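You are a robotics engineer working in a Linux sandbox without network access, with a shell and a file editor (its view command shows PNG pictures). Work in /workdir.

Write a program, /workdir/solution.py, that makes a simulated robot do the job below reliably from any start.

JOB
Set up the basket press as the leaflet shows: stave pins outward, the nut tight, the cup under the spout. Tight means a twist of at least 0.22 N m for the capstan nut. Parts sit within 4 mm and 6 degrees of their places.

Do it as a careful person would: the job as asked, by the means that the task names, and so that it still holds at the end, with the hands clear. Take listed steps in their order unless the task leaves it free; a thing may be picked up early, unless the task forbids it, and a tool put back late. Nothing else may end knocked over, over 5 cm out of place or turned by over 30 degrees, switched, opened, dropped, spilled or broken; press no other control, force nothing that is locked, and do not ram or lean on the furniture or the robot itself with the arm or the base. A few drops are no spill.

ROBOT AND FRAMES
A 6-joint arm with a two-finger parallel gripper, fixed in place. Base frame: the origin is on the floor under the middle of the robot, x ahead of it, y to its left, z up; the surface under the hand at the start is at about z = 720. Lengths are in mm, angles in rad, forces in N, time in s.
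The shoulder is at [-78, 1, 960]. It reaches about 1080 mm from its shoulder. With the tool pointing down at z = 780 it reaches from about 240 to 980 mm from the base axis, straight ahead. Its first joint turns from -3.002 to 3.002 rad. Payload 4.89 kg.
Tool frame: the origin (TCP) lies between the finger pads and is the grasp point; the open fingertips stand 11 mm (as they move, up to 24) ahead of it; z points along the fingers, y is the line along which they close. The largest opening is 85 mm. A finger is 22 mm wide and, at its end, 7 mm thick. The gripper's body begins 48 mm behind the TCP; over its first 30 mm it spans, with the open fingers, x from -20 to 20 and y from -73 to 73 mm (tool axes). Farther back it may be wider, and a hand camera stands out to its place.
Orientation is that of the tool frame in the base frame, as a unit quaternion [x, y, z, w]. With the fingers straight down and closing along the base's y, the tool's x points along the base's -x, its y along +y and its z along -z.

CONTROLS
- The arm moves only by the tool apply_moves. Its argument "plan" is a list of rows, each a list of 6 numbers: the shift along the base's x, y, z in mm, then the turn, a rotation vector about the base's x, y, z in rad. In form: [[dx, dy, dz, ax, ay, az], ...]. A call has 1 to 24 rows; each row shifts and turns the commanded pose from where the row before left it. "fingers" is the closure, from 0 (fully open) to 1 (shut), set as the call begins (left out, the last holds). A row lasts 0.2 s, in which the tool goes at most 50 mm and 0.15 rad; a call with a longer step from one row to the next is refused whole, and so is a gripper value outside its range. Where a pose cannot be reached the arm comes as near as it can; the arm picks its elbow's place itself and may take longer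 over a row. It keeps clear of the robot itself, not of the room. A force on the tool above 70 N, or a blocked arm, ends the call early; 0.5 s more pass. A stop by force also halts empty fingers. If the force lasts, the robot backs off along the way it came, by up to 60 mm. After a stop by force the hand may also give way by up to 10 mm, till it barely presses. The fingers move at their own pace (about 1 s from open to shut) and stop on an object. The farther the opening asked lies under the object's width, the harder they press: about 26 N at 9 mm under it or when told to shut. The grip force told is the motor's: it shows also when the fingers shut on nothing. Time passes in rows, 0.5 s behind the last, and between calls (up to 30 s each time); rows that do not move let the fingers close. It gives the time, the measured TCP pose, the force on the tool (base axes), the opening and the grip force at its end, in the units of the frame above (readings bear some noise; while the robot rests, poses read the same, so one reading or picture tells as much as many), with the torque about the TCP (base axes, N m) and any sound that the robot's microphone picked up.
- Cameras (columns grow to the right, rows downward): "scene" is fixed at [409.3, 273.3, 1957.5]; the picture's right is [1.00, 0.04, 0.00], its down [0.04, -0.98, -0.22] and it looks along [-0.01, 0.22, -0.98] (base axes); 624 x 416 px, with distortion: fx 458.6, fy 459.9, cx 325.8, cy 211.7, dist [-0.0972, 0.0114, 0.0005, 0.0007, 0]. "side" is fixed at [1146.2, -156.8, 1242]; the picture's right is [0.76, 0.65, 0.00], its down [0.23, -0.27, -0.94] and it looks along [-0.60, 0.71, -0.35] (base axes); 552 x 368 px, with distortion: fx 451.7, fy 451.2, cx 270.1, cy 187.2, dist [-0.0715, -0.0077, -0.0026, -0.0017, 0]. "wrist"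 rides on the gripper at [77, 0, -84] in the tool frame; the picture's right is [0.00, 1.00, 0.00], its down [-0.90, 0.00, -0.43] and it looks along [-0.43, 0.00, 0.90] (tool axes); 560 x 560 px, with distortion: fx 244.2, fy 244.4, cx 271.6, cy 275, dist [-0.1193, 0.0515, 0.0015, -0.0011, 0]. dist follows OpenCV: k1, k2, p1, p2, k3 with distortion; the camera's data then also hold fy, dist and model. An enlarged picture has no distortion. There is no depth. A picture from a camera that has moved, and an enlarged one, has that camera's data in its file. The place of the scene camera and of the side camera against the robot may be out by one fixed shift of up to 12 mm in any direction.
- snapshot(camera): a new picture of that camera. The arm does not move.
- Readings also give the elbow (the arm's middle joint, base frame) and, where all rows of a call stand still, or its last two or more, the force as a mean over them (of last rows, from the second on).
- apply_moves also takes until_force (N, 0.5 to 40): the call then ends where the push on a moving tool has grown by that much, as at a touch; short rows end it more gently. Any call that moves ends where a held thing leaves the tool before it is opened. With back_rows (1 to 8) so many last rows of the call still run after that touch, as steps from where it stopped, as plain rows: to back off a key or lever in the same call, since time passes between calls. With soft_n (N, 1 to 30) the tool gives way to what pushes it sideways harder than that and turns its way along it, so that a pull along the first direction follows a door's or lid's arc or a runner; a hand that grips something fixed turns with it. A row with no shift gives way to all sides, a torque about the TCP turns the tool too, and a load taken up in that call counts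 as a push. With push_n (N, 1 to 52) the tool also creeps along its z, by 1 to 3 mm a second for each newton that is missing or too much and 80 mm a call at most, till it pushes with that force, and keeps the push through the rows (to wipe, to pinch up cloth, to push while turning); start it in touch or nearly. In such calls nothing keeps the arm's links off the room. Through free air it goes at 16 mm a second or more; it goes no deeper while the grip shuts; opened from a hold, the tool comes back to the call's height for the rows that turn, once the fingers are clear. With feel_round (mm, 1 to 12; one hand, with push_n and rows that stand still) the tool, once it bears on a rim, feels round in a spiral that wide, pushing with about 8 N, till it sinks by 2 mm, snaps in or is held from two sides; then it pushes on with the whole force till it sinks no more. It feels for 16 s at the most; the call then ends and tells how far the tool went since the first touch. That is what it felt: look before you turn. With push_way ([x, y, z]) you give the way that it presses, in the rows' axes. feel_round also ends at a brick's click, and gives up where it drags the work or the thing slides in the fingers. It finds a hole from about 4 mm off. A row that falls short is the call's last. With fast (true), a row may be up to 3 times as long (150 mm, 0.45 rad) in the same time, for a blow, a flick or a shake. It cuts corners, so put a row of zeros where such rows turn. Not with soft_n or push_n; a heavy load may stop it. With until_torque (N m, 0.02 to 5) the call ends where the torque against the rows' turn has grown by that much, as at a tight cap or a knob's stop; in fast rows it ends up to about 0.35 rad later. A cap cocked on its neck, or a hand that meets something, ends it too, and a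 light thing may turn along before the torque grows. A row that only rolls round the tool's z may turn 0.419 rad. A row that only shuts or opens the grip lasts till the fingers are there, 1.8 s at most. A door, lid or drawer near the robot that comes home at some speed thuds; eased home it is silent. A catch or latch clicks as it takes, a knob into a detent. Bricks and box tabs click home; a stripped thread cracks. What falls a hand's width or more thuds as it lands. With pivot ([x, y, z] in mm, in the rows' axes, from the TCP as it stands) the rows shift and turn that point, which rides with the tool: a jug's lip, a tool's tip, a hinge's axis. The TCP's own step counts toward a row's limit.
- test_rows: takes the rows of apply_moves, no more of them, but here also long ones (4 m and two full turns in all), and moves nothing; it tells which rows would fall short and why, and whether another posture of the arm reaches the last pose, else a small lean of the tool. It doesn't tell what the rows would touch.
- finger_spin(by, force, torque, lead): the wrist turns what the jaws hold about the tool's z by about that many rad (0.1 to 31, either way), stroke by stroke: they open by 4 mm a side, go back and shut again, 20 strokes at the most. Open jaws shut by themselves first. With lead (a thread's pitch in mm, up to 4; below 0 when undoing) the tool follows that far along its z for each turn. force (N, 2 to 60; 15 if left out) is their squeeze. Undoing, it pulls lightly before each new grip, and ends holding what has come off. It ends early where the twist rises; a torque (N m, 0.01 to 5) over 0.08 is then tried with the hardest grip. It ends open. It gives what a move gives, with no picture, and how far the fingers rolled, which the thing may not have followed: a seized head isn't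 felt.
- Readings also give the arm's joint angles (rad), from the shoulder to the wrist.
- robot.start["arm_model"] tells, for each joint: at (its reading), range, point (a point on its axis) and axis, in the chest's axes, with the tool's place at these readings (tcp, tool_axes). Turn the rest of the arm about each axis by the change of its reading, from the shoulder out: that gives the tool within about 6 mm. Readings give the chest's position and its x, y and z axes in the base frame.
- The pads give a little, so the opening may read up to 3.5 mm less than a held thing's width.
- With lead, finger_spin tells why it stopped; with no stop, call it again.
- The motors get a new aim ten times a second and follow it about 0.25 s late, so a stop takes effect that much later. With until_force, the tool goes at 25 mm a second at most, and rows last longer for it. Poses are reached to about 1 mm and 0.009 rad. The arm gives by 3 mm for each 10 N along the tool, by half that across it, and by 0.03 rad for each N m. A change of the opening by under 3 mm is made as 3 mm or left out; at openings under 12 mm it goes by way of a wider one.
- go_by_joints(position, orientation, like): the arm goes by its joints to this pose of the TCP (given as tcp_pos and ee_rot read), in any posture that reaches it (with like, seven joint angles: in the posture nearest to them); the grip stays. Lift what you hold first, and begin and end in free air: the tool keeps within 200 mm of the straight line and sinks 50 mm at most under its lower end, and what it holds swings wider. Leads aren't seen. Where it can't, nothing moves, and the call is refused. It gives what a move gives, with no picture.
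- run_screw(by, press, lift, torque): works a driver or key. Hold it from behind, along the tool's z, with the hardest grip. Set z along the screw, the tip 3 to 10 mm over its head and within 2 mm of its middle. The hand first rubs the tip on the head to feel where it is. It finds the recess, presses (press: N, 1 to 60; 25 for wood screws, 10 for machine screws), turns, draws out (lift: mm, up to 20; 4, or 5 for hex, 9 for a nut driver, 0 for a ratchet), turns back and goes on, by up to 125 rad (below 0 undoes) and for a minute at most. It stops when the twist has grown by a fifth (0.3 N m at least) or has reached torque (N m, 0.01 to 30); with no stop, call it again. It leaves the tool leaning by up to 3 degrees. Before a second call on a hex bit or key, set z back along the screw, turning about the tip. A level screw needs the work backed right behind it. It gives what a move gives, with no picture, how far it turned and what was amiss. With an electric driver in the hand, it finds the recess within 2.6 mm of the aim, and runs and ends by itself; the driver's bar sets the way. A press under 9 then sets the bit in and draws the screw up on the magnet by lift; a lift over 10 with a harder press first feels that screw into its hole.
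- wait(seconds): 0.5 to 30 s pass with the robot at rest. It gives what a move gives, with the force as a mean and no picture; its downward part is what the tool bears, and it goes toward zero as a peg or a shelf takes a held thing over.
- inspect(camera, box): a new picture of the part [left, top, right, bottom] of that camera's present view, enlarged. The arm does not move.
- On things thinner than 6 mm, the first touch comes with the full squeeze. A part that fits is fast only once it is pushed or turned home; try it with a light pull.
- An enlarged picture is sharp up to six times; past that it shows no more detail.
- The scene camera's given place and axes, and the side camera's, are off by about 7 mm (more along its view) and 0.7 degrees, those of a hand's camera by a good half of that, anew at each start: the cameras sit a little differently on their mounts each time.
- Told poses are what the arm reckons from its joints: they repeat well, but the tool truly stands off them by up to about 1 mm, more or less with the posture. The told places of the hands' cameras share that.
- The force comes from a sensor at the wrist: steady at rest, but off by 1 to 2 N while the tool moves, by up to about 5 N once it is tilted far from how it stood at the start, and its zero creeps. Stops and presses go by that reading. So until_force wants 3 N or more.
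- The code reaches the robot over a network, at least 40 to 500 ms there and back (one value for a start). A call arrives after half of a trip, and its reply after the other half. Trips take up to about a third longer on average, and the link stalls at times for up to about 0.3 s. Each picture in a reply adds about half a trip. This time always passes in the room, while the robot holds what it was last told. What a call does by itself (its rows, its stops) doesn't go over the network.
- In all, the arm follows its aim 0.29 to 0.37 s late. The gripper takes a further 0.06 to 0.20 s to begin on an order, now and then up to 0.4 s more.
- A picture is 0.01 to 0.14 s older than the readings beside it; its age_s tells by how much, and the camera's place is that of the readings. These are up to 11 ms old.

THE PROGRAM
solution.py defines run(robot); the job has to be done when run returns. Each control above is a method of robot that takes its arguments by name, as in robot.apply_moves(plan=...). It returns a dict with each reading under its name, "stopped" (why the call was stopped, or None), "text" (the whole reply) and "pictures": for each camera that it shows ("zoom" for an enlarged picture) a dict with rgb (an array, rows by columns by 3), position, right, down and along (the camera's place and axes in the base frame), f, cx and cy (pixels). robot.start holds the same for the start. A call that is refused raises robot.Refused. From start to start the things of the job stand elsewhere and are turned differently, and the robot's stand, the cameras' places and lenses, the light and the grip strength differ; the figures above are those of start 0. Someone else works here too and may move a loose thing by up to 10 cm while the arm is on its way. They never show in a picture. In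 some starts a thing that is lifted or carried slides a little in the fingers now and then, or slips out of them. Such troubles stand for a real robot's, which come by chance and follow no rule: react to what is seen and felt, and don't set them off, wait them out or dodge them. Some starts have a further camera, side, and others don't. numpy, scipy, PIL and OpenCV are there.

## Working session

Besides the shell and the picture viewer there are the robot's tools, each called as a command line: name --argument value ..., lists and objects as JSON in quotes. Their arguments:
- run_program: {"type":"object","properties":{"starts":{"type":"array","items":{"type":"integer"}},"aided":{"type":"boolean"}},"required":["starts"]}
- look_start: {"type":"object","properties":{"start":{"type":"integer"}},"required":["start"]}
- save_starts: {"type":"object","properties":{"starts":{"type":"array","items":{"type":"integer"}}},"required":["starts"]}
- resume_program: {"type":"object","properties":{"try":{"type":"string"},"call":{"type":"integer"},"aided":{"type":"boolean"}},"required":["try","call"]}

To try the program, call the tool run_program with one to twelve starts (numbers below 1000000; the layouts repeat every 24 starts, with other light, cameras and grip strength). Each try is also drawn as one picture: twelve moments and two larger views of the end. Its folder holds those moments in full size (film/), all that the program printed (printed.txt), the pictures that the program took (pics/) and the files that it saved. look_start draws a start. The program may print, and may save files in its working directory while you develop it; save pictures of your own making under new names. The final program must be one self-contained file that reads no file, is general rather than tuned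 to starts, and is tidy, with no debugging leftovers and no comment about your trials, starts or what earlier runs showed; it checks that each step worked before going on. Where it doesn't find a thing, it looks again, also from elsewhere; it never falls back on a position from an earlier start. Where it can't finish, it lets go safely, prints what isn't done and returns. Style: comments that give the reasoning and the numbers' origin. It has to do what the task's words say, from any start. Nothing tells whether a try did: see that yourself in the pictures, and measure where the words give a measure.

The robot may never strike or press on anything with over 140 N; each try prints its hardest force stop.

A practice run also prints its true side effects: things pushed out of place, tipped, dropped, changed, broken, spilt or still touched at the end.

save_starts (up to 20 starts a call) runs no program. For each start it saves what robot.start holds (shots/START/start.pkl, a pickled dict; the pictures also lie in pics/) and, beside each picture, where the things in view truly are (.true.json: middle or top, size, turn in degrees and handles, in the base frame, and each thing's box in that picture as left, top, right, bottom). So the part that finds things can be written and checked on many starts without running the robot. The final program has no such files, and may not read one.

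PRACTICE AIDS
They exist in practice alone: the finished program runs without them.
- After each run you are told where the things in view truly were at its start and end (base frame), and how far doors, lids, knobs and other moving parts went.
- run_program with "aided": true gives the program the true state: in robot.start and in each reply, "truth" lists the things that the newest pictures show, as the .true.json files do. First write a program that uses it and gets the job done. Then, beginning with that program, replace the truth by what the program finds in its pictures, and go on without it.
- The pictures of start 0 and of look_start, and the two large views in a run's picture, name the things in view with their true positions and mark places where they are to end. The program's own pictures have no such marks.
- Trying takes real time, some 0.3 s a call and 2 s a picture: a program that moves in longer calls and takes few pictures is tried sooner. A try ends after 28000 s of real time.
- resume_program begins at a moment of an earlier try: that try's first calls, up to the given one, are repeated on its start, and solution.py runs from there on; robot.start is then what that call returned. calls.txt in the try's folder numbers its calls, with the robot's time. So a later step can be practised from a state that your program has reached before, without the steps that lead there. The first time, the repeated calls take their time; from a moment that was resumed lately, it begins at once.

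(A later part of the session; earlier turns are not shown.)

```bash
cd /workdir/dev; sed -n 1,300p src/60_job.py
```

```text
# ----------------------------------------------------------------------------------- the job

SAFE = TABLE + 275  # nothing on the bench is higher: the leaflet's top is at 268, the spindle's at 235
# The least likeness of a thing that is taken for found. A bag's edges are soft and its shape varies.
SURE = dict.fromkeys(COUNTS, 0.45) | {"bag": 0.33, "rack": 0.3, "leaflet": 0.3}
TILES = [(x, y, 0) for y, way in ((-150, 1), (30, -1), (210, 1)) for x in np.arange(-540, 540, 175)[::way]]  # of the bench
PITCH = 1.75  # the spindle is an M12
TIGHT = 0.32  # N m: the task's 0.22, with room for the thread's drag (0.04) and the sensor's noise


def viewpoint(point, distance, heading=0.0):
    """A tool pose whose camera looks at a point about as steeply as the arm's reach allows."""
    for tilt, swing in sorted(itertools.product(range(-15, 46, 5), (0, -45, 45, -90, 90, -135, 135)),
                              key=lambda option: abs(option[0]) + abs(option[1]) / 10):
        axes = tool_axes(wrap(bearing(point) + heading + swing * DEG), tilt * DEG)
        sight = axes @ (-0.1, 0, 0.995)  # the middle of the picture's upper half, which the fingers leave free
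        tcp = pose(point - distance * sight - axes @ CAMERA[:3, 3], axes)
        tcp[2, 3] = max(tcp[2, 3], SAFE + 30)
        if reachable(tcp):
            return tcp
    return within_reach(tcp)


def side_view(point, azimuth, bench):
    """A tool pose whose camera looks at a point from one side, 30 degrees off the vertical if the arm can."""
    for slant, spin in itertools.product(np.array([30, 20, 10, 0]) * DEG, np.array([0, 60, -60, 120, -120]) * DEG):
        yaw = azimuth + np.pi + spin
        eye = point + 330 * (turn(UP * azimuth) @ (np.sin(slant), 0, np.cos(slant)))
        for tilt in np.array([10, 25, 40]) * DEG:
            axes = tool_axes(yaw, tilt)
            tcp = pose(eye - axes @ CAMERA[:3, 3], axes)
            tcp[2, 3] = max(tcp[2, 3], SAFE + 30)
            seen = carry(inverse(tcp @ CAMERA), point)
            if reachable(tcp) and abs(seen[0]) < 0.5 * seen[2] and -0.7 * seen[2] < seen[1] < -0.2 * seen[2] and bench.room(tcp, FULL_GAP, []) > 5:
                return tcp
    return viewpoint(point, 400)


class Job:
    def __init__(self, robot):
        self.robot, self.arm = robot, Arm(robot)
        self.eyes = Eyes(self.arm)
        self.bench = None
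        self.load, self.grip = None, None  # the thing in the hand
        self.held, self.seen = None, None  # its pose in the tool frame: as reckoned, and as the camera shows it
        self.doubts = []  # places where things may no longer be as they were seen
        self.seeds = itertools.count()
        self.stuck = -1  # counts the times that a part couldn't be taken
        self.tight = False

    # ---- moving

    def check(self, stopped):
        """Take in how a move ended."""
        if self.load:
            self.load.frame = self.arm.tcp @ self.held
            if abs(self.arm.gap - self.grip.width) > 4 or "left the tool" in (stopped or ""):
                thing, self.load = self.load, None
                self.forget(thing)
                raise Trouble(f"the {thing.kind} has left the fingers")
        if stopped:
            self.doubts.append(self.arm.tcp[:3, 3])
            raise Trouble("the hand met something on its way")

    def travel(self, goal, gap=None):
        """Up, over everything, and down to a pose."""
        points = hand_at(0).corners
        if self.load:
            points = np.r_[points, carry(self.held, self.load.shape.hull)]
        under = max(-(points @ end[2, :3]).min() for end in (self.arm.tcp, goal))
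        self.check(self.arm.follow(arc(self.arm.tcp, goal, SAFE + under), gap))

    def approach(self, goal):
        """Move gently to a pose; a touch counts as arriving if it comes in the last 2 mm."""
        stopped = self.arm.move(goal, until_force=5)
        self.check(stopped if length(self.arm.tcp[:3, 3] - goal[:3, 3]) > 2 else None)

    def retreat(self):
        """Take the open hand off a part, and up."""
        self.check(self.arm.move(shifted(self.arm.tcp, 30 * way_in(self.arm.tcp)), 6))
        self.check(self.arm.move(within_reach(shifted(self.arm.tcp, 70 * UP)), 30))

    # ---- finding things

    def find_press(self):
        """Find the press in the scene picture; if the arm hides it there, from another stance."""
        for swing in (0, 0.9, -1.8, 0.9):
            about_base = level(*SHOULDER) @ level(yaw=swing) @ level(*-SHOULDER)
            if swing:
                self.travel(about_base @ self.arm.tcp)
            place, redness = spot_tray(View(self.robot.snapshot(camera="scene")["pictures"]["scene"]))
            if redness > 0.15 and self.measure_press(place):
                return
        raise GiveUp("the press isn't found")

    def measure_press(self, place):
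        """Calibrate the wrist camera on the press, from four sides; False if it isn't at that place."""
        heading, views, frames = bearing(place), [], []
        for spin, ahead, side, height in ((2.3, 70, -60, 410), (0.8, 130, 60, 390), (-0.8, 0, -60, 420), (-2.3, 70, 60, 400)):
            axes = tool_axes(heading + spin)
            eye = place + turn(UP * (heading + spin)) @ (-ahead, side, height)
            self.travel(within_reach(pose(eye - axes @ CAMERA[:3, 3], axes)), FULL_GAP)
            view = self.eyes.look(place + 70 * UP, 165)
            place, redness = spot_tray(view)
            if redness < 0.15:
                return False
            if frames:
                frame = level(*place, yaw_of(frames[-1]))
            else:
                frame = sweep(PRESS, level(*place), [view], 4, 2, np.arange(0, 360, 3) * DEG)
            frame = sweep(PRESS, frame, [view], 6, 1.5, (-0.03, 0, 0.03))
            frames.append(refine(PRESS, frame, [view], spread=(20, 20, 8, 1e-6, 1e-6, 0.1)))
            views.append(view)
        press, mount, _ = calibrate(views, frames)
        if edge_support(PRESS, press, views)[0] < 0.45:
            return False
        self.bench, self.eyes.mount = Bench(press), mount
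        return True

    def survey_bench(self):
        press, views = self.bench.press, []
        for point in carry(press, TILES):
            self.travel(viewpoint(point, 440), FULL_GAP)
            views.append(self.eyes.look(point, 250))
        if not any(self.eyes.blue):
            # The table's blue is the bluest half of what the bench shows.
            grid = carry(press, [(x, y, 0) for x in np.arange(*BENCH[:2], 15) for y in np.arange(BENCH[2], 200, 15)])
            hues = np.concatenate([View.read(v.hue, v.project(grid)[v.inside(v.project(grid))]) for v in views])
            self.eyes.blue = np.median(hues[hues[:, 0] < np.percentile(hues[:, 0], 60)], 0)
            views = [v.tinted(self.eyes.blue) for v in views]
        top = TopView(views, press, (BENCH[0] + 20, BENCH[1] - 20, BENCH[2] - 10, BENCH[3] - 60))
        for kind in COUNTS:
            if self.bench.missing(kind):
                self.detect(top, kind)
        return views

    def views_round(self, point, reach):
        """Pictures of a place from six sides and from above."""
        views = []
        for azimuth in bearing(point) + np.pi + np.arange(-150, 151, 60) * DEG:
            self.travel(side_view(point, azimuth, self.bench), FULL_GAP)
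            views.append(self.eyes.look(point, reach))
        self.travel(viewpoint(point, 380))
        return views + [self.eyes.look(point, reach)]

    def detect(self, top, kind):
        """Add the missing things of a kind that the views show standing on the table."""
        shape = SHAPES[kind]
        rest = pose(-shape.middle * (1, 1, 0))
        yaws = {"rack": [0], "leaflet": np.arange(-14, 15), "disc": [0], "cup": [0]}.get(kind)
        step = np.clip(250 / shape.radius, 3, 10)
        yaws = np.arange(0, 360 if kind in ("bag", "plate", "stave") else 180, step) if yaws is None else yaws
        found = []
        for _, frame in top.candidates(kind, rest, np.array(yaws) * DEG, COUNTS[kind] + 3):
            if self.bench.vacant(carry(frame, shape.middle)):
                found.append(fit(kind, frame, top.views, self.bench.solids(), 3.0, np.array([-0.5, 0, 0.5]) * step * DEG))
        for frame, score in sorted(found, key=lambda f: -f[1]):
            thing = Thing(kind, frame)
            if self.bench.missing(kind) and score > SURE[kind] and self.bench.vacant(thing.middle):
                self.bench.things.append(thing)

    def locate(self, thing):
        """Measure a level thing from where the hand is; False if it isn't there."""
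        view = self.eyes.look_at(thing.shape, thing.frame, 20)
        frame, score = fit(thing.kind, thing.frame, [view], self.bench.solids(thing), 4.0, np.array([-4, 0, 4]) * DEG)
        if score > SURE[thing.kind]:
            thing.frame = frame
        return score > SURE[thing.kind]

    def forget(self, thing):
        self.bench.things.remove(thing)
        self.doubts.append(thing.middle)

    def review(self, point):
        """Check the things round a point against new pictures, then seek there whatever is missing."""
        bench, point = self.bench, point * (1, 1, 0) + (TABLE + 30) * UP
        views = self.views_round(point, 170)
        doubted = self.take_stock(views, point)
        found = {}
        for _ in range(sum(map(bench.missing, ORDER))):
            for kind in ORDER:
                if bench.missing(kind) and kind not in found:
                    found[kind] = seek(kind, views, bench.solids(), point, 190, next(self.seeds))
            kind = max(found, key=lambda k: found[k][1] - SURE[k], default=None)
            if kind is None or found[kind][1] < SURE[kind]:
                break
            thing = Thing(kind, found.pop(kind)[0])
            thing.slot = next((slot for slot in bench.open_slots(kind) if bench.sits_in(thing, slot)), None)
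            bench.things.append(thing)
            # What was found near it, or not at all, may show better now that it is known.
            found = {k: (frame, score) for k, (frame, score) in found.items() if score > SURE[k]
                     and length(carry(frame, SHAPES[k].middle) - thing.middle) > thing.shape.radius + SHAPES[k].radius}
        # A thing that shows poorly, but nowhere else, is still where it was.
        for score, thing in doubted:
            if score > 0.15 and bench.missing(thing.kind) and bench.vacant(thing.middle):
                bench.things.append(thing)

    def take_stock(self, views, point):
        """Measure the things round a point anew. Those that don't show as they should are struck
        off and returned, with their likeness. What lies under a later layer of the press can't move."""
        bench, doubted = self.bench, []
        layer = max([ORDER.index(t.kind) for t in bench.things if t.slot is not None and t.kind != "cup"], default=0)
        for thing in bench.things:
            if thing.kind not in ORDER[0 if thing.slot is None else layer:] or length((thing.middle - point)[:2]) > 210:
                continue
            others = bench.solids(thing)
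            if edge_support(thing.shape, thing.frame, views, others)[1] > 0.6 * thing.shape.crease.sum():
                frame = refine(thing.shape, thing.frame, views, others, (2, 2, 0.3, 0.005, 0.005, 0.05))
                score = likeness(thing.kind, frame, views, others)
                if score < SURE[thing.kind] - (0.05 if thing.slot is None else 0.15):
                    doubted.append((score, thing))
                elif thing.standing:
                    thing.frame = level(*frame[:2, 3], TABLE, yaw_of(frame))
                else:
                    thing.frame = frame
                    if thing.slot is not None and not bench.sits_in(thing, thing.slot, 3.5, 5 * DEG):
                        thing.slot = None
        bench.things = [t for t in bench.things if all(t is not other for _, other in doubted)]
        return sorted(doubted, key=lambda entry: -entry[0])

    def search(self, kind):
        """Look the whole bench over for a missing part, then closely at the likeliest places."""
        views, sightings = self.survey_bench(), []
        for point in carry(self.bench.press, TILES) if self.bench.missing(kind) else []:
            near = sorted((v for v in views if v.inside(v.project(point), 20)), key=lambda v: length(v.eye - point))[:5]
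            sightings.append(seek(kind, near, self.bench.solids(), point, 120, next(self.seeds)))
        places = [carry(frame, SHAPES[kind].middle) for frame, _ in sorted(sightings, key=lambda entry: -entry[1])]
        for place in [*places[:3], self.bench.press[:3, 3]]:
            if self.bench.missing(kind):
                self.review(place)

    # ---- handling

    def pads(self):
        """Frame between the pads, with z along the closing line."""
        return self.arm.tcp @ pose((0, 0, tip_reach(self.arm.gap) - 10), np.c_[Z, X, Y])

    def carry_to(self, frame, step=45.0, **options):
        """Move the held part straight to a pose."""
        self.check(self.arm.move(frame @ inverse(self.held), step, **options))

    def carry_over(self, frame):
        """Carry the held part across the bench, to over a pose."""
        part = carry(self.held, np.r_[self.load.shape.hull, thinned(self.load.shape.cloud, 8.0)])
        goal = frame @ inverse(self.held)
        way = Terrain(self.bench, self.load).route(self.arm.tcp, goal, part, hand_at(round(self.arm.gap)).skin)
        if way is None:
            self.travel(goal)
        else:
            self.check(self.arm.follow(line(self.arm.tcp, way[0], 20) + way[:1] + paced(way, 25)))

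    def pick(self, thing, grip):
        goal = thing.frame @ grip.local
        self.travel(shifted(goal, 50 * way_in(goal) + (LIFT - 50) * UP), grip.wide)
        if tilt_of(thing.frame) < 1 * DEG:
            planned = thing.frame
            if not self.locate(thing):
                self.forget(thing)
                raise Trouble(f"the {thing.kind} isn't where it was")
            goal = thing.frame @ grip.local
            if length(turn_between(planned, thing.frame)) > 0.3 or self.bench.room(goal, grip.wide, self.bench.solids(thing)) < 0.5:
                raise Trouble(f"the {thing.kind} needs another grip")
        self.check(self.arm.move(shifted(goal, 50 * way_in(goal) + (LIFT - 60) * UP)))
        self.check(self.arm.follow(line(self.arm.tcp, shifted(goal, 50 * way_in(goal))) + [shifted(goal, 8 * way_in(goal))], until_force=5))
        self.approach(goal)
        self.arm.grasp(0)
        if abs(self.arm.gap - grip.width) > 3:
            missed = self.arm.gap
            self.arm.grasp(max(grip.wide, missed + 8))
            self.forget(thing)
            self.retreat()
            raise Trouble(f"the fingers closed to {missed} mm on the {thing.kind}")
        # The pads centre the part and square it up; along them it stays where it was seen.
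        pads, meant = self.pads(), self.arm.tcp @ inverse(grip.local)
        off = inverse(pads) @ thing.frame @ inverse(meant) @ pads
        start = pads @ level(*off[:2, 3], 0, yaw_of(off)) @ inverse(pads) @ meant
        view = self.eyes.look_at(thing.shape, start, 20)
        seen = refine(thing.shape.fine, start, [view], self.bench.solids(thing), TAKEN, 1.5, pads)
        self.load, self.grip = thing, grip
        self.held, self.seen = inverse(self.arm.tcp) @ start, inverse(self.arm.tcp) @ seen
        self.carry_to(shifted(start, 8 * UP), 4)

    def check_load(self):
        """See how the part sits in the fingers now. One picture tells a slide far better than a
        pose, so it is held against the one taken as the fingers closed."""
        shape, tcp, pads = self.load.shape.fine, self.arm.tcp, self.pads()
        view, others = self.eyes.look_at(shape, tcp @ self.seen, 20), self.bench.solids(self.load)
        before = refine(shape, tcp @ self.seen, [view], others, SIDEWAYS, 1.5, pads)
        now = slid(shape, before, view, pads, others)
        if now is not None:
            self.held = inverse(tcp) @ now @ inverse(before) @ tcp @ self.held
        now = before if now is None else now
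        # Across the pads the picture is the better guide.
        off = inverse(pads) @ tcp @ self.held @ inverse(now) @ pads
        self.held = inverse(tcp) @ pads @ level(*off[:2, 3], 0, yaw_of(off)) @ inverse(pads) @ now
        self.seen = inverse(tcp) @ now

    def local_press(self):
        """The press as it shows from here, which takes out the arm's error in this posture."""
        press, view = self.bench.press, self.eyes.look(self.bench.press[:3, 3] + 80 * UP, 110)
```

```bash
cd /workdir/dev; sed -n 300,560p src/60_job.py; cat hooks.py e6.py build.py sumlog.sh
```

```text
        press, view = self.bench.press, self.eyes.look(self.bench.press[:3, 3] + 80 * UP, 110)
        others = self.bench.solids(self.load)[1:] + [(self.load.shape, self.arm.tcp @ self.held)]
        seen = refine(PRESS, press, [view], others, (0.7, 0.7, 0.3, 1e-6, 1e-6, 0.001), 1.5)
        return seen if length(seen[:3, 3] - press[:3, 3]) < 1.5 else press

    def lower(self, goal, depth=5.0):
        """Lower the part until it bears on something, at most to a depth under the goal;
        returns how far above the goal it is then."""
        stopped = self.arm.move(shifted(goal, -depth * UP) @ inverse(self.held), 2.0, until_force=4)
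        self.check(stopped if "left the tool" in (stopped or "") else None)
        return self.load.middle[2] - carry(goal, self.load.shape.middle)[2]

    def let_go(self, gap):
        self.arm.grasp(gap)
        self.load = None
        self.retreat()

    def set_down(self, goal):
        """Set the held part on the table. One that is turned over for that is looked at from all sides."""
        thing = self.load
        simple = tilt_of(goal) < 1 * DEG and tilt_of(thing.frame) < 25 * DEG
        self.carry_over(shifted(goal, 20 * UP))
        self.check_load()
        self.carry_to(shifted(goal, 18 * UP), until_force=4)
        self.lower(goal, 8 if tilt_of(goal) < 1 * DEG else 1)
        self.let_go(self.grip.slack)
        thing.frame = goal
        if not (simple and self.locate(thing)):
            self.forget(thing)

    def drag(self, thing):
        """Draw a thing that the fingers can't get round into the clear, with their tips on top of it."""
        plan = plan_drag(self.bench, thing)
        if plan:
            tcp, shift = plan
            self.travel(shifted(tcp, LIFT * UP), 0)
            self.check(self.arm.move(shifted(tcp, 50 * UP)))
            self.check(self.arm.move(shifted(tcp, 6 * UP), until_force=5))
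            thing.frame = shifted(thing.frame, shift)
            self.forget(thing)
            if self.arm.move(shifted(tcp, -8 * UP), 2.0, until_force=4):
                count = int(length(shift) / 4) + 1
                self.arm.rows([[*shift / count, 0, 0, 0]] * count, push_n=6, push_way=[0, 0, -1])
            self.retreat()
        return bool(plan)

    def insert(self, slot):
        """Bring the held part to its place and seat it there."""
        thing, goal = self.load, self.bench.press @ slot
        outward, height, mouth, home, pokes = ENTRIES[thing.kind]
        if length(thing.middle - carry(goal, thing.shape.middle)) > 20:
            gate = gate_of(self.bench, thing.kind, goal)
            self.carry_over(gate)
            self.check_load()
            tcp = goal @ inverse(self.held)
            if strain(tcp) == np.inf or self.bench.room(tcp, self.grip.slack, self.bench.solids(thing)) < 0.5:
                raise Trouble(f"the {thing.kind} has slid too far in the fingers")
            self.carry_to(gate, until_force=4)
            if outward:
                self.carry_to(shifted(goal, height * UP), until_force=4)
        self.carry_to(shifted(goal, (mouth + 7) * UP), until_force=4)
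        self.check_load()
        goal, rim = self.local_press() @ slot, mouth
        for poke in pokes:
            aim = goal @ pose((*poke, 0))
            self.carry_to(shifted(aim, (rim + 5) * UP), until_force=6)
            rest = self.lower(aim, -rim - 2.5)
            rest = self.lower(aim) if rest < rim + 3.5 else rest
            if rest < home:
                return
            rim = max(mouth, rest)
            self.carry_to(shifted(thing.frame, 4 * UP))
        raise Trouble(f"the {thing.kind} doesn't go down into its place")

    def place(self, slot):
        thing = self.load
        self.insert(slot)
        self.let_go(self.grip.slack + (8 if thing.kind == "cup" else 0))  # the cup widens towards its rim
        thing.frame = self.bench.press @ slot if thing.kind != "nut" else level(*thing.frame[:3, 3], yaw_of(thing.frame))
        if not self.locate(thing) or not self.bench.sits_in(thing, slot):
            self.forget(thing)
            raise Trouble(f"the {thing.kind} isn't seen in its place")
        thing.slot = slot

    def screw(self):
        """Run the nut down and tighten it. The fingers take its hub between its arms, so each
        new grip begins with a look."""
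        nut = next(t for t in self.bench.things if t.kind == "nut")
        arm, seat, opening = self.arm, self.bench.press @ nut.slot, 44
        if length((arm.tcp[:3, 3] - seat[:3, 3])[:2]) > 30 or lean_of(arm.tcp) > 5 * DEG:
            self.travel(within_reach(pose(seat[:3, 3] + 80 * UP, tool_axes(bearing(seat[:3, 3])))), opening)
        for _ in range(20):  # 10 mm of thread take 12 strokes of half a turn
            view, others = self.eyes.look_at(nut.shape, nut.frame, 25), self.bench.solids(nut)
            frame = sweep(nut.shape, level(*seat[:2, 3], nut.frame[2, 3]), [view], 0, 1, np.arange(0, 180, 3) * DEG, others)
            nut.frame = refine(nut.shape, frame, [view], others, (0.5, 0.5, 5, 1e-6, 1e-6, 0.3))
            if likeness("nut", nut.frame, [view], others) < 0.3:
                self.forget(nut)
                raise Trouble("the nut isn't seen on the spindle")
            # The pads sit firmest a sixteenth of a turn clockwise from square to the arms, where the hub
            # is narrowest. Should they slip from there, they come up against the arms and drive those.
            place = (*seat[:2, 3], nut.frame[2, 3] + 11 + tip_reach(30))
            tcps = pose(place, tool_axes(yaw_of(nut.frame) + np.array([-22.5, 157.5]) * DEG))
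            tcp = tcps[np.argmin(np.where(reachable(tcps), joints(tcps)[2], np.inf))]
            self.check(arm.follow(arc(arm.tcp, shifted(tcp, 30 * UP), 0), opening))
            self.check(arm.move(shifted(tcp, 5 * UP), until_force=5))
            self.approach(tcp)
            tight = self.stroke(nut, 0.2 if nut.frame[2, 3] - seat[2, 3] > 2.5 else 0.08)
            arm.grasp(opening)
            self.check(arm.move(shifted(arm.tcp, 40 * UP), 10))
            if tight:
                if nut.frame[2, 3] - seat[2, 3] > 4:
                    raise GiveUp("the nut binds before it reaches the disc")
                self.tight = True
                return
        raise GiveUp("the nut doesn't get tight")

    def twist(self):
        """The torque about the vertical, as the mean of four readings; one alone is off by 0.02 N m."""
        return np.mean([self.arm.note(self.robot.wait(seconds=0.5))["torque"][2] for _ in range(4)])

    def stroke(self, nut, pace):
        """Grip the nut and turn it clockwise as far as the wrist goes, by pace in each row; True once it is tight."""
        arm, zero, careful = self.arm, self.twist(), 0
        arm.grasp(0)
        for _ in range(70):
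            roll = joints(arm.tcp)[2]
            if roll > ROLL_LIMIT - 0.13:
                break
            # A stop takes effect 0.3 s late, and leaves no twist to read. So after one, the nut is
            # turned in steps of 0.04 rad, which add 0.05 N m each once it bears on the disc.
            count, step, options = (2, 0.02, {}) if careful else (22, pace, {"until_torque": 0.13})
            step = min(step, (ROLL_LIMIT - 0.1 - roll) / count)
            stopped = arm.rows([[0, 0, -PITCH * step / (2 * np.pi), 0, 0, -step]] * count + [STILL] * 2, **options)
            careful = 20 if stopped else max(0, careful - 1)
            nut.frame = shifted(nut.frame, -PITCH * (joints(arm.tcp)[2] - roll) / (2 * np.pi) * UP)
            if arm.torque[2] - zero > TIGHT - 0.03 and self.twist() - zero > TIGHT:
                return True
        return False

    # ---- the steps

    def move_aside(self, thing, goals=None):
        plan = plan_aside(self.bench, thing, goals)
        if plan:
            self.pick(thing, plan[0])
            self.set_down(plan[1])
        return bool(plan)

    def transfer(self, things, goals):
        plan = things and plan_transfer(self.bench, things, goals)
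        if plan:
            self.pick(*plan[:2])
            self.place(inverse(self.bench.press) @ plan[2])
        return bool(plan)

    def advance(self, kind):
        """Put one part of a kind in its place, or make that easier."""
        bench = self.bench
        things, goals = bench.loose(kind), [bench.press @ slot for slot in bench.open_slots(kind)]
        # What has fallen into the press comes out first, from the top down; then what has fallen elsewhere.
        fallen = sorted((t for t in bench.loose() if bench.astray(t) or t.kind == kind and not t.standing), key=lambda t: -t.middle[2])
        for thing in fallen:
            if thing.kind == kind and tilt_of(thing.frame) < 25 * DEG and self.transfer([thing], goals):
                return
            if self.move_aside(thing, goals if thing.kind == kind else None) or bench.astray(thing) and self.drag(thing):
                return
        standing = [t for t in things if t.standing]
        if self.transfer(standing, goals) or any(self.move_aside(thing, goals) for thing in standing):
            return
        # It can't be taken as it lies: draw it into the clear, or clear away a neighbour.
        apart = {t: length(t.middle - things[0].middle) - t.shape.radius for t in bench.loose() if t is not things[0]}
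        neighbours = [t for t in sorted(apart, key=apart.get) if apart[t] < 90]
        ways = [functools.partial(self.drag, things[0])] + [functools.partial(self.move_aside, t) for t in neighbours[:2]]
        self.stuck += 1  # each time, another way comes first
        if not any(ways[(self.stuck + k) % len(ways)]() for k in range(len(ways))):
            self.doubts.append(things[0].middle)
            raise Trouble(f"no way is found to take the {kind}")

    def recover(self):
        """Get the hand empty and clear, and look at whatever may have been upset."""
        if self.load:
            self.carry_to(shifted(self.load.frame, 6 * UP), 3)
            self.check_load()
            held = Grip(self.load.shape, inverse(self.held), self.grip.width, 0, False, 8)
            plan = plan_aside(self.bench, self.load, held=held)
            if not plan:
                raise GiveUp(f"no place is found to set the {self.load.kind} down")
            self.set_down(plan[1])
        while self.doubts:
            point = self.doubts.pop()
            self.doubts = [p for p in self.doubts if length((p - point)[:2]) > 80]
            self.review(point)

    def finished(self):
        """Look the press over from all sides; False if the cup has to be set again."""
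        bench = self.bench
        views = self.views_round(bench.press[:3, 3] + 120 * UP, 170)
        for thing in bench.things:
            if thing.kind in ("stave", "hoop", "block", "cup"):  # the rest is hidden, or held by the spindle
                others = bench.solids(thing)
                thing.frame = refine(thing.shape, thing.frame, views, others, (2, 2, 2, 0.02, 0.02, 0.05))
                if not bench.sits_in(thing, thing.slot, 4, 6 * DEG) or likeness(thing.kind, thing.frame, views, others) < 0.15:
                    if thing.kind != "cup":
                        raise GiveUp(f"a {thing.kind} is off its place under the tight nut")
                    self.forget(thing)
                    return False
        return True

    def work(self):
        """Take the leaflet's steps in their order, each as often as it needs."""
        self.find_press()
        self.survey_bench()
        self.carry_on()

    def carry_on(self):
        searches = 0
        for _ in range(110):  # there are 21 parts to move
            try:
                self.recover()
                lost = next((kind for kind in ORDER if self.bench.missing(kind)), None)
                kind = next((kind for kind in ORDER if self.bench.open_slots(kind)), None)
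                if lost:
                    searches += 1
                    if searches > 6:
                        raise GiveUp(f"a {lost} isn't found")
                    self.search(lost)
                elif kind in ("cup", None) and not self.tight:
                    self.screw()
                elif kind:
                    self.advance(kind)
                elif self.finished():
                    return
            except Trouble as trouble:
                print(f"Trying again: {trouble}.")
        raise GiveUp("too many steps have failed")

    def stand_clear(self):
        """Lower whatever is in the hand till it bears on something, let go, and rise."""
        arm = self.arm
        if self.load:
            arm.move(shifted(arm.tcp, (TABLE - arm.tcp[2, 3]) * UP), 5, until_force=4)
            arm.grasp(self.grip.slack)
        arm.move(shifted(arm.tcp, 30 * way_in(arm.tcp)), 6)
        arm.move(within_reach(shifted(arm.tcp, max(0, SAFE + 60 - arm.tcp[2, 3]) * UP)), 30)

    def left_to_do(self):
        kinds = [kind for kind in ORDER if not self.bench or self.bench.open_slots(kind)]
        return [f"place the {kind}" + "s" * (COUNTS[kind] > 1) for kind in kinds] + ["tighten the nut"] * (not self.tight)


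def run(robot):
    job = Job(robot)
    try:
        job.work()
        print("The press is set up.")
    except (GiveUp, Trouble, robot.Refused) as reason:
        job.stand_clear()
        print(f"Stopped: {reason}. Not done: {', '.join(job.left_to_do()) or 'to put that right'}.")
import pickle as _pk, time as _time, builtins as _bi, traceback as _tb
np.set_printoptions(suppress=True,precision=2,linewidth=220)
_LOG=open('log.txt','a');_T0=_time.time();_JOB=[None];_N=[0]
def log(*a): _bi.print('[%4d]'%(_time.time()-_T0),*a,file=_LOG,flush=True)
def _wrap(owner,name,after=None,before=None):
    f=getattr(owner,name) if owner else globals()[name]
    def g(*a,**k):
        s=before(*a,**k) if before else None
        r=f(*a,**k)
        if after: after(r,s,*a,**k)
        return r
    setattr(owner,name,g) if owner else globals().__setitem__(name,g)
def _d(A,B): return np.r_[(inverse(A)@B)[:3,3],Rotation.from_matrix((inverse(A)@B)[:3,:3]).as_rotvec()/DEG]
def _draw(view,items,tag):
    im=view.raw.copy()
    for shape,frame,col in items:
        o=Outline(view,shape,frame)
        for q in view.project(carry(frame,o.points)): cv2.circle(im,tuple(np.int32(q*16).tolist()),12,col,-1,cv2.LINE_AA,4)
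    _N[0]+=1;cv2.imwrite('v%03d_%s.jpg'%(_N[0],tag),im[...,::-1]);return 'v%03d'%_N[0]
_wrap(Job,'__init__',lambda r,s,j,*a:_JOB.__setitem__(0,j))
def _rows(r,s,arm,plan,gap=None,**k):
    r=arm.reply
    extra=[l for l in r['text'].split('\n') if l.split(':')[0] not in('t','tcp_pos','ee_rot','force','mean force','torque','finger_gap','grip_force','joint angles','elbow','chest position','chest axes') and not l.startswith('joints allow') and l.strip()]
    if r['stopped'] or k.get('push_n') or k.get('until_torque') or gap==0 or 'sound' in r['text'] or 'leant' in r['text']:
        log('     rows t=%.0f'%r['t'],len(plan),gap,k,'->',carry(inverse(_JOB[0].bench.press),arm.tcp[:3,3]) if _JOB[0].bench else arm.tcp[:3,3],'F',arm.force,'T',np.round(arm.torque,3).tolist(),'gap',arm.gap,' | '.join(extra).replace('the force on the tool changed by as much as was asked; the commanded pose now lies on the row\'s line, as far along as the tool got','touch')[:260])
_wrap(Arm,'rows',_rows)
def _P(p): return carry(inverse(_JOB[0].bench.press),p)
def _fit(r,s,kind,frame,views,*a,**k):
    if len(views)==1: log('   fit',kind,'moved',_d(frame,r[0]),'score %.2f'%r[1],_draw(views[0],[(SHAPES[kind],r[0],(0,255,0))],kind))
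    elif _DET[0]>1: log('   cand',kind,_P(carry(r[0],SHAPES[kind].middle)),'score %.2f'%r[1])
_wrap(None,'fit',_fit)
_DET=[0];_LAST=[None]
_wrap(Eyes,'look',lambda r,s,*a,**k:_LAST.__setitem__(0,r))
def _cl(r,s,j):
    d=_d(s,j.held);t=j.arm.tcp
    log('   load','SLID' if length(d[:3])>1.2 else 'ok',d,_draw(_LAST[0],[(j.load.shape,t@j.seen,(0,255,0))],'held'))
_wrap(Job,'check_load',_cl,lambda j:j.held)
_wrap(Job,'local_press',lambda r,s,j:log('   press',_d(j.bench.press,r)[:3]))
_wrap(Job,'lower',lambda r,s,j,*a:log('   lower %.1f'%r,'F',j.arm.force))
_wrap(Job,'find_press',lambda r,s,j:log('press',j.bench.press[:3,3],yaw_of(j.bench.press)))
_wrap(None,'spot_tray',lambda r,s,*a:log('  tray',r))
_wrap(None,'calibrate',lambda r,s,v,f:log('  calib',r[2],edge_support(PRESS,r[0],v)))
def _fp(r,s,j):
    _DET[0]=2;log('found',{k:sum(t.kind==k for t in j.bench.things) for k in COUNTS if j.bench.missing(k)},len(j.bench.things))
_wrap(Job,'survey_bench',_fp)
_wrap(Job,'pick',None,lambda j,t,g:log('PICK',t.kind,_P(t.middle),'tilt %.0f lean %.0f'%(tilt_of(t.frame)/DEG,lean_of(t.frame@g.local)/DEG),'pad',carry(g.local,[0,0,tip_reach(g.width)-10]),'w',g.width,g.wide,'call',_CALLS[0]))
_wrap(Job,'insert',None,lambda j,s:log('  INSERT',s[:3,3],round(yaw_of(s)/DEG),'call',_CALLS[0]))
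_wrap(Job,'set_down',None,lambda j,g:log('  SETDOWN',(inverse(j.bench.press)@g)[:3,3],'tilt %.0f'%(tilt_of(g)/DEG),'call',_CALLS[0]))
_wrap(Job,'stroke',lambda r,s,j,nut,pace:log('   stroke',r,_d(j.bench.press,nut.frame)))
_wrap(Job,'twist',lambda r,s,j:log('   twist %.3f'%r,'gap',j.arm.gap))
_wrap(Terrain,'route',lambda r,s,*a:r is None and log('   NOROUTE'))
def _save(j,name):
    _pk.dump(dict(call=_CALLS[0],press=j.bench.press,mount=j.eyes.mount,blue=j.eyes.blue,doubts=j.doubts,tight=j.tight,things=[(t.kind,t.frame,t.slot) for t in j.bench.things]),open('state_%s.pkl'%name,'wb'))
def _state(j,kind):
    log('STEP',kind,'call',_CALLS[0],'t',j.arm.reply['t']);_save(j,'%04d_%s'%(_CALLS[0],kind))
_wrap(Job,'advance',None,_state)
_wrap(Job,'screw',None,lambda j:_state(j,'screw'))
_wrap(Job,'finished',lambda r,s,j:log('FINAL',r,[(t.kind,np.round(_d(j.bench.press@t.slot,t.frame),1).tolist()) for t in j.bench.things if t.slot is not None and t.kind in('block','hoop','cup')]),lambda j:_state(j,'final'))
_wrap(Job,'drag',lambda r,s,j,t:log('DRAG',t.kind,r))
_wrap(None,'seek',lambda r,s,kind,views,*a:log('   seek',kind,_P(carry(r[0],SHAPES[kind].middle)),'tilt %.0f score %.2f'%(tilt_of(r[0])/DEG,r[1]),_draw(views[-1],[(SHAPES[kind],r[0],(0,255,0))],'seek')))
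_wrap(Job,'take_stock',lambda r,s,*a:r and log('   doubted',[(t.kind,_P(t.middle).round().tolist(),round(sc,2)) for sc,t in r]))
def _review(j,point):
    log('REVIEW',_P(point),'call',_CALLS[0]);d=j.doubts;j.doubts=d+[point];_save(j,'%04d_review'%_CALLS[0]);j.doubts=d
_wrap(Job,'review',None,_review)
_wrap(Job,'search',None,lambda j,*a:(log('SEARCH','call',_CALLS[0]),_save(j,'%04d_search'%_CALLS[0])))
def _dump(j,views,name,**more):
    _pk.dump(dict(more,truth=list(_TRUTH),press=j.bench.press,things=[(t.kind,t.frame,t.slot) for t in j.bench.things],views=[{k:x for k,x in v.__dict__.items() if k not in('rgb','hue','grain','hand_triangles')} for v in views]),open(name,'wb'))
def print(*a): log('PRINT',*a)
_CALLS=[0];_TRUTH=[];_LIMIT=[4200]
class _Count:
    def __init__(s,r):
        s.r=r;s.start=r.start;s.Refused=r.Refused;s.extra=0
        if 'wrist' not in (r.start.get('pictures') or {}): s.start=dict(r.start,pictures=r.snapshot(camera='wrist')['pictures']);_CALLS[0]+=1
    def __getattr__(s,n):
        f=getattr(s.r,n)
        def g(**k):
            if _time.time()-_T0>_LIMIT[0]: raise RuntimeError('dev time guard')
            _CALLS[0]+=1;r=f(**k)
            for t in r.get('truth') or []: _TRUTH.append(t)
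            return r
        return g
def _restore(j,st):
    j.bench=Bench(np.array(st['press']));j.eyes.mount=np.array(st['mount']);j.eyes.blue=np.array(st['blue']);_CALLS[0]+=st['call'];_DET[0]=2
    j.tight=st.get('tight',False);j.doubts=[np.array(p) for p in st.get('doubts',[])]
    for k,f,sl in st['things']:
        t=Thing(k,np.array(f));t.slot=None if sl is None else np.array(sl);j.bench.things.append(t)
def run(robot):
    j=Job(_Count(robot))
    try:
        if '_STATE' in globals(): _restore(j,_STATE);j.carry_on()
        else: j.work()
        log('DONE')
    except GiveUp as e: log('GAVE UP',e)
    except Exception: log(_tb.format_exc())
import sys,glob,pickle
import numpy as np
src=''.join(open(f).read() for f in sorted(glob.glob('/workdir/dev/src/*.py')))
open('/workdir/dev/core.py','w').write(src)
def plain(v):
    if isinstance(v,np.ndarray): return v.tolist()
    if isinstance(v,dict): return {k:plain(x) for k,x in v.items()}
    if isinstance(v,(list,tuple)): return [plain(x) for x in v]
    if isinstance(v,np.generic): return v.item()
    return v
for f in sys.argv[1:]:
    if f.endswith('.pkl'):
        st=plain(pickle.load(open(f,'rb')));print('call',st['call']);src+='\n\n_STATE=%r\n'%st
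    elif '=' in f: src+='\n'+f+'\n'
    else: src+='\n\n'+open('/workdir/dev/'+f).read()
open('/workdir/solution.py','w').write(src.rstrip('\n')+'\n')
#!/bin/bash
for d in "$@"; do echo "== $d"; grep -a "PRINT\|REVIEW\|SEARCH\|GAVE\|DONE\|FINAL\|DRAG\|NOROUTE\|Error\|seek\|doubted\|SETDOWN\|SLID\|found" $d/log.txt | cut -c1-${W:-170} | head -${N:-30}; grep -a twist $d/log.txt | tail -2 | tr '\n' ' '; echo; done
```

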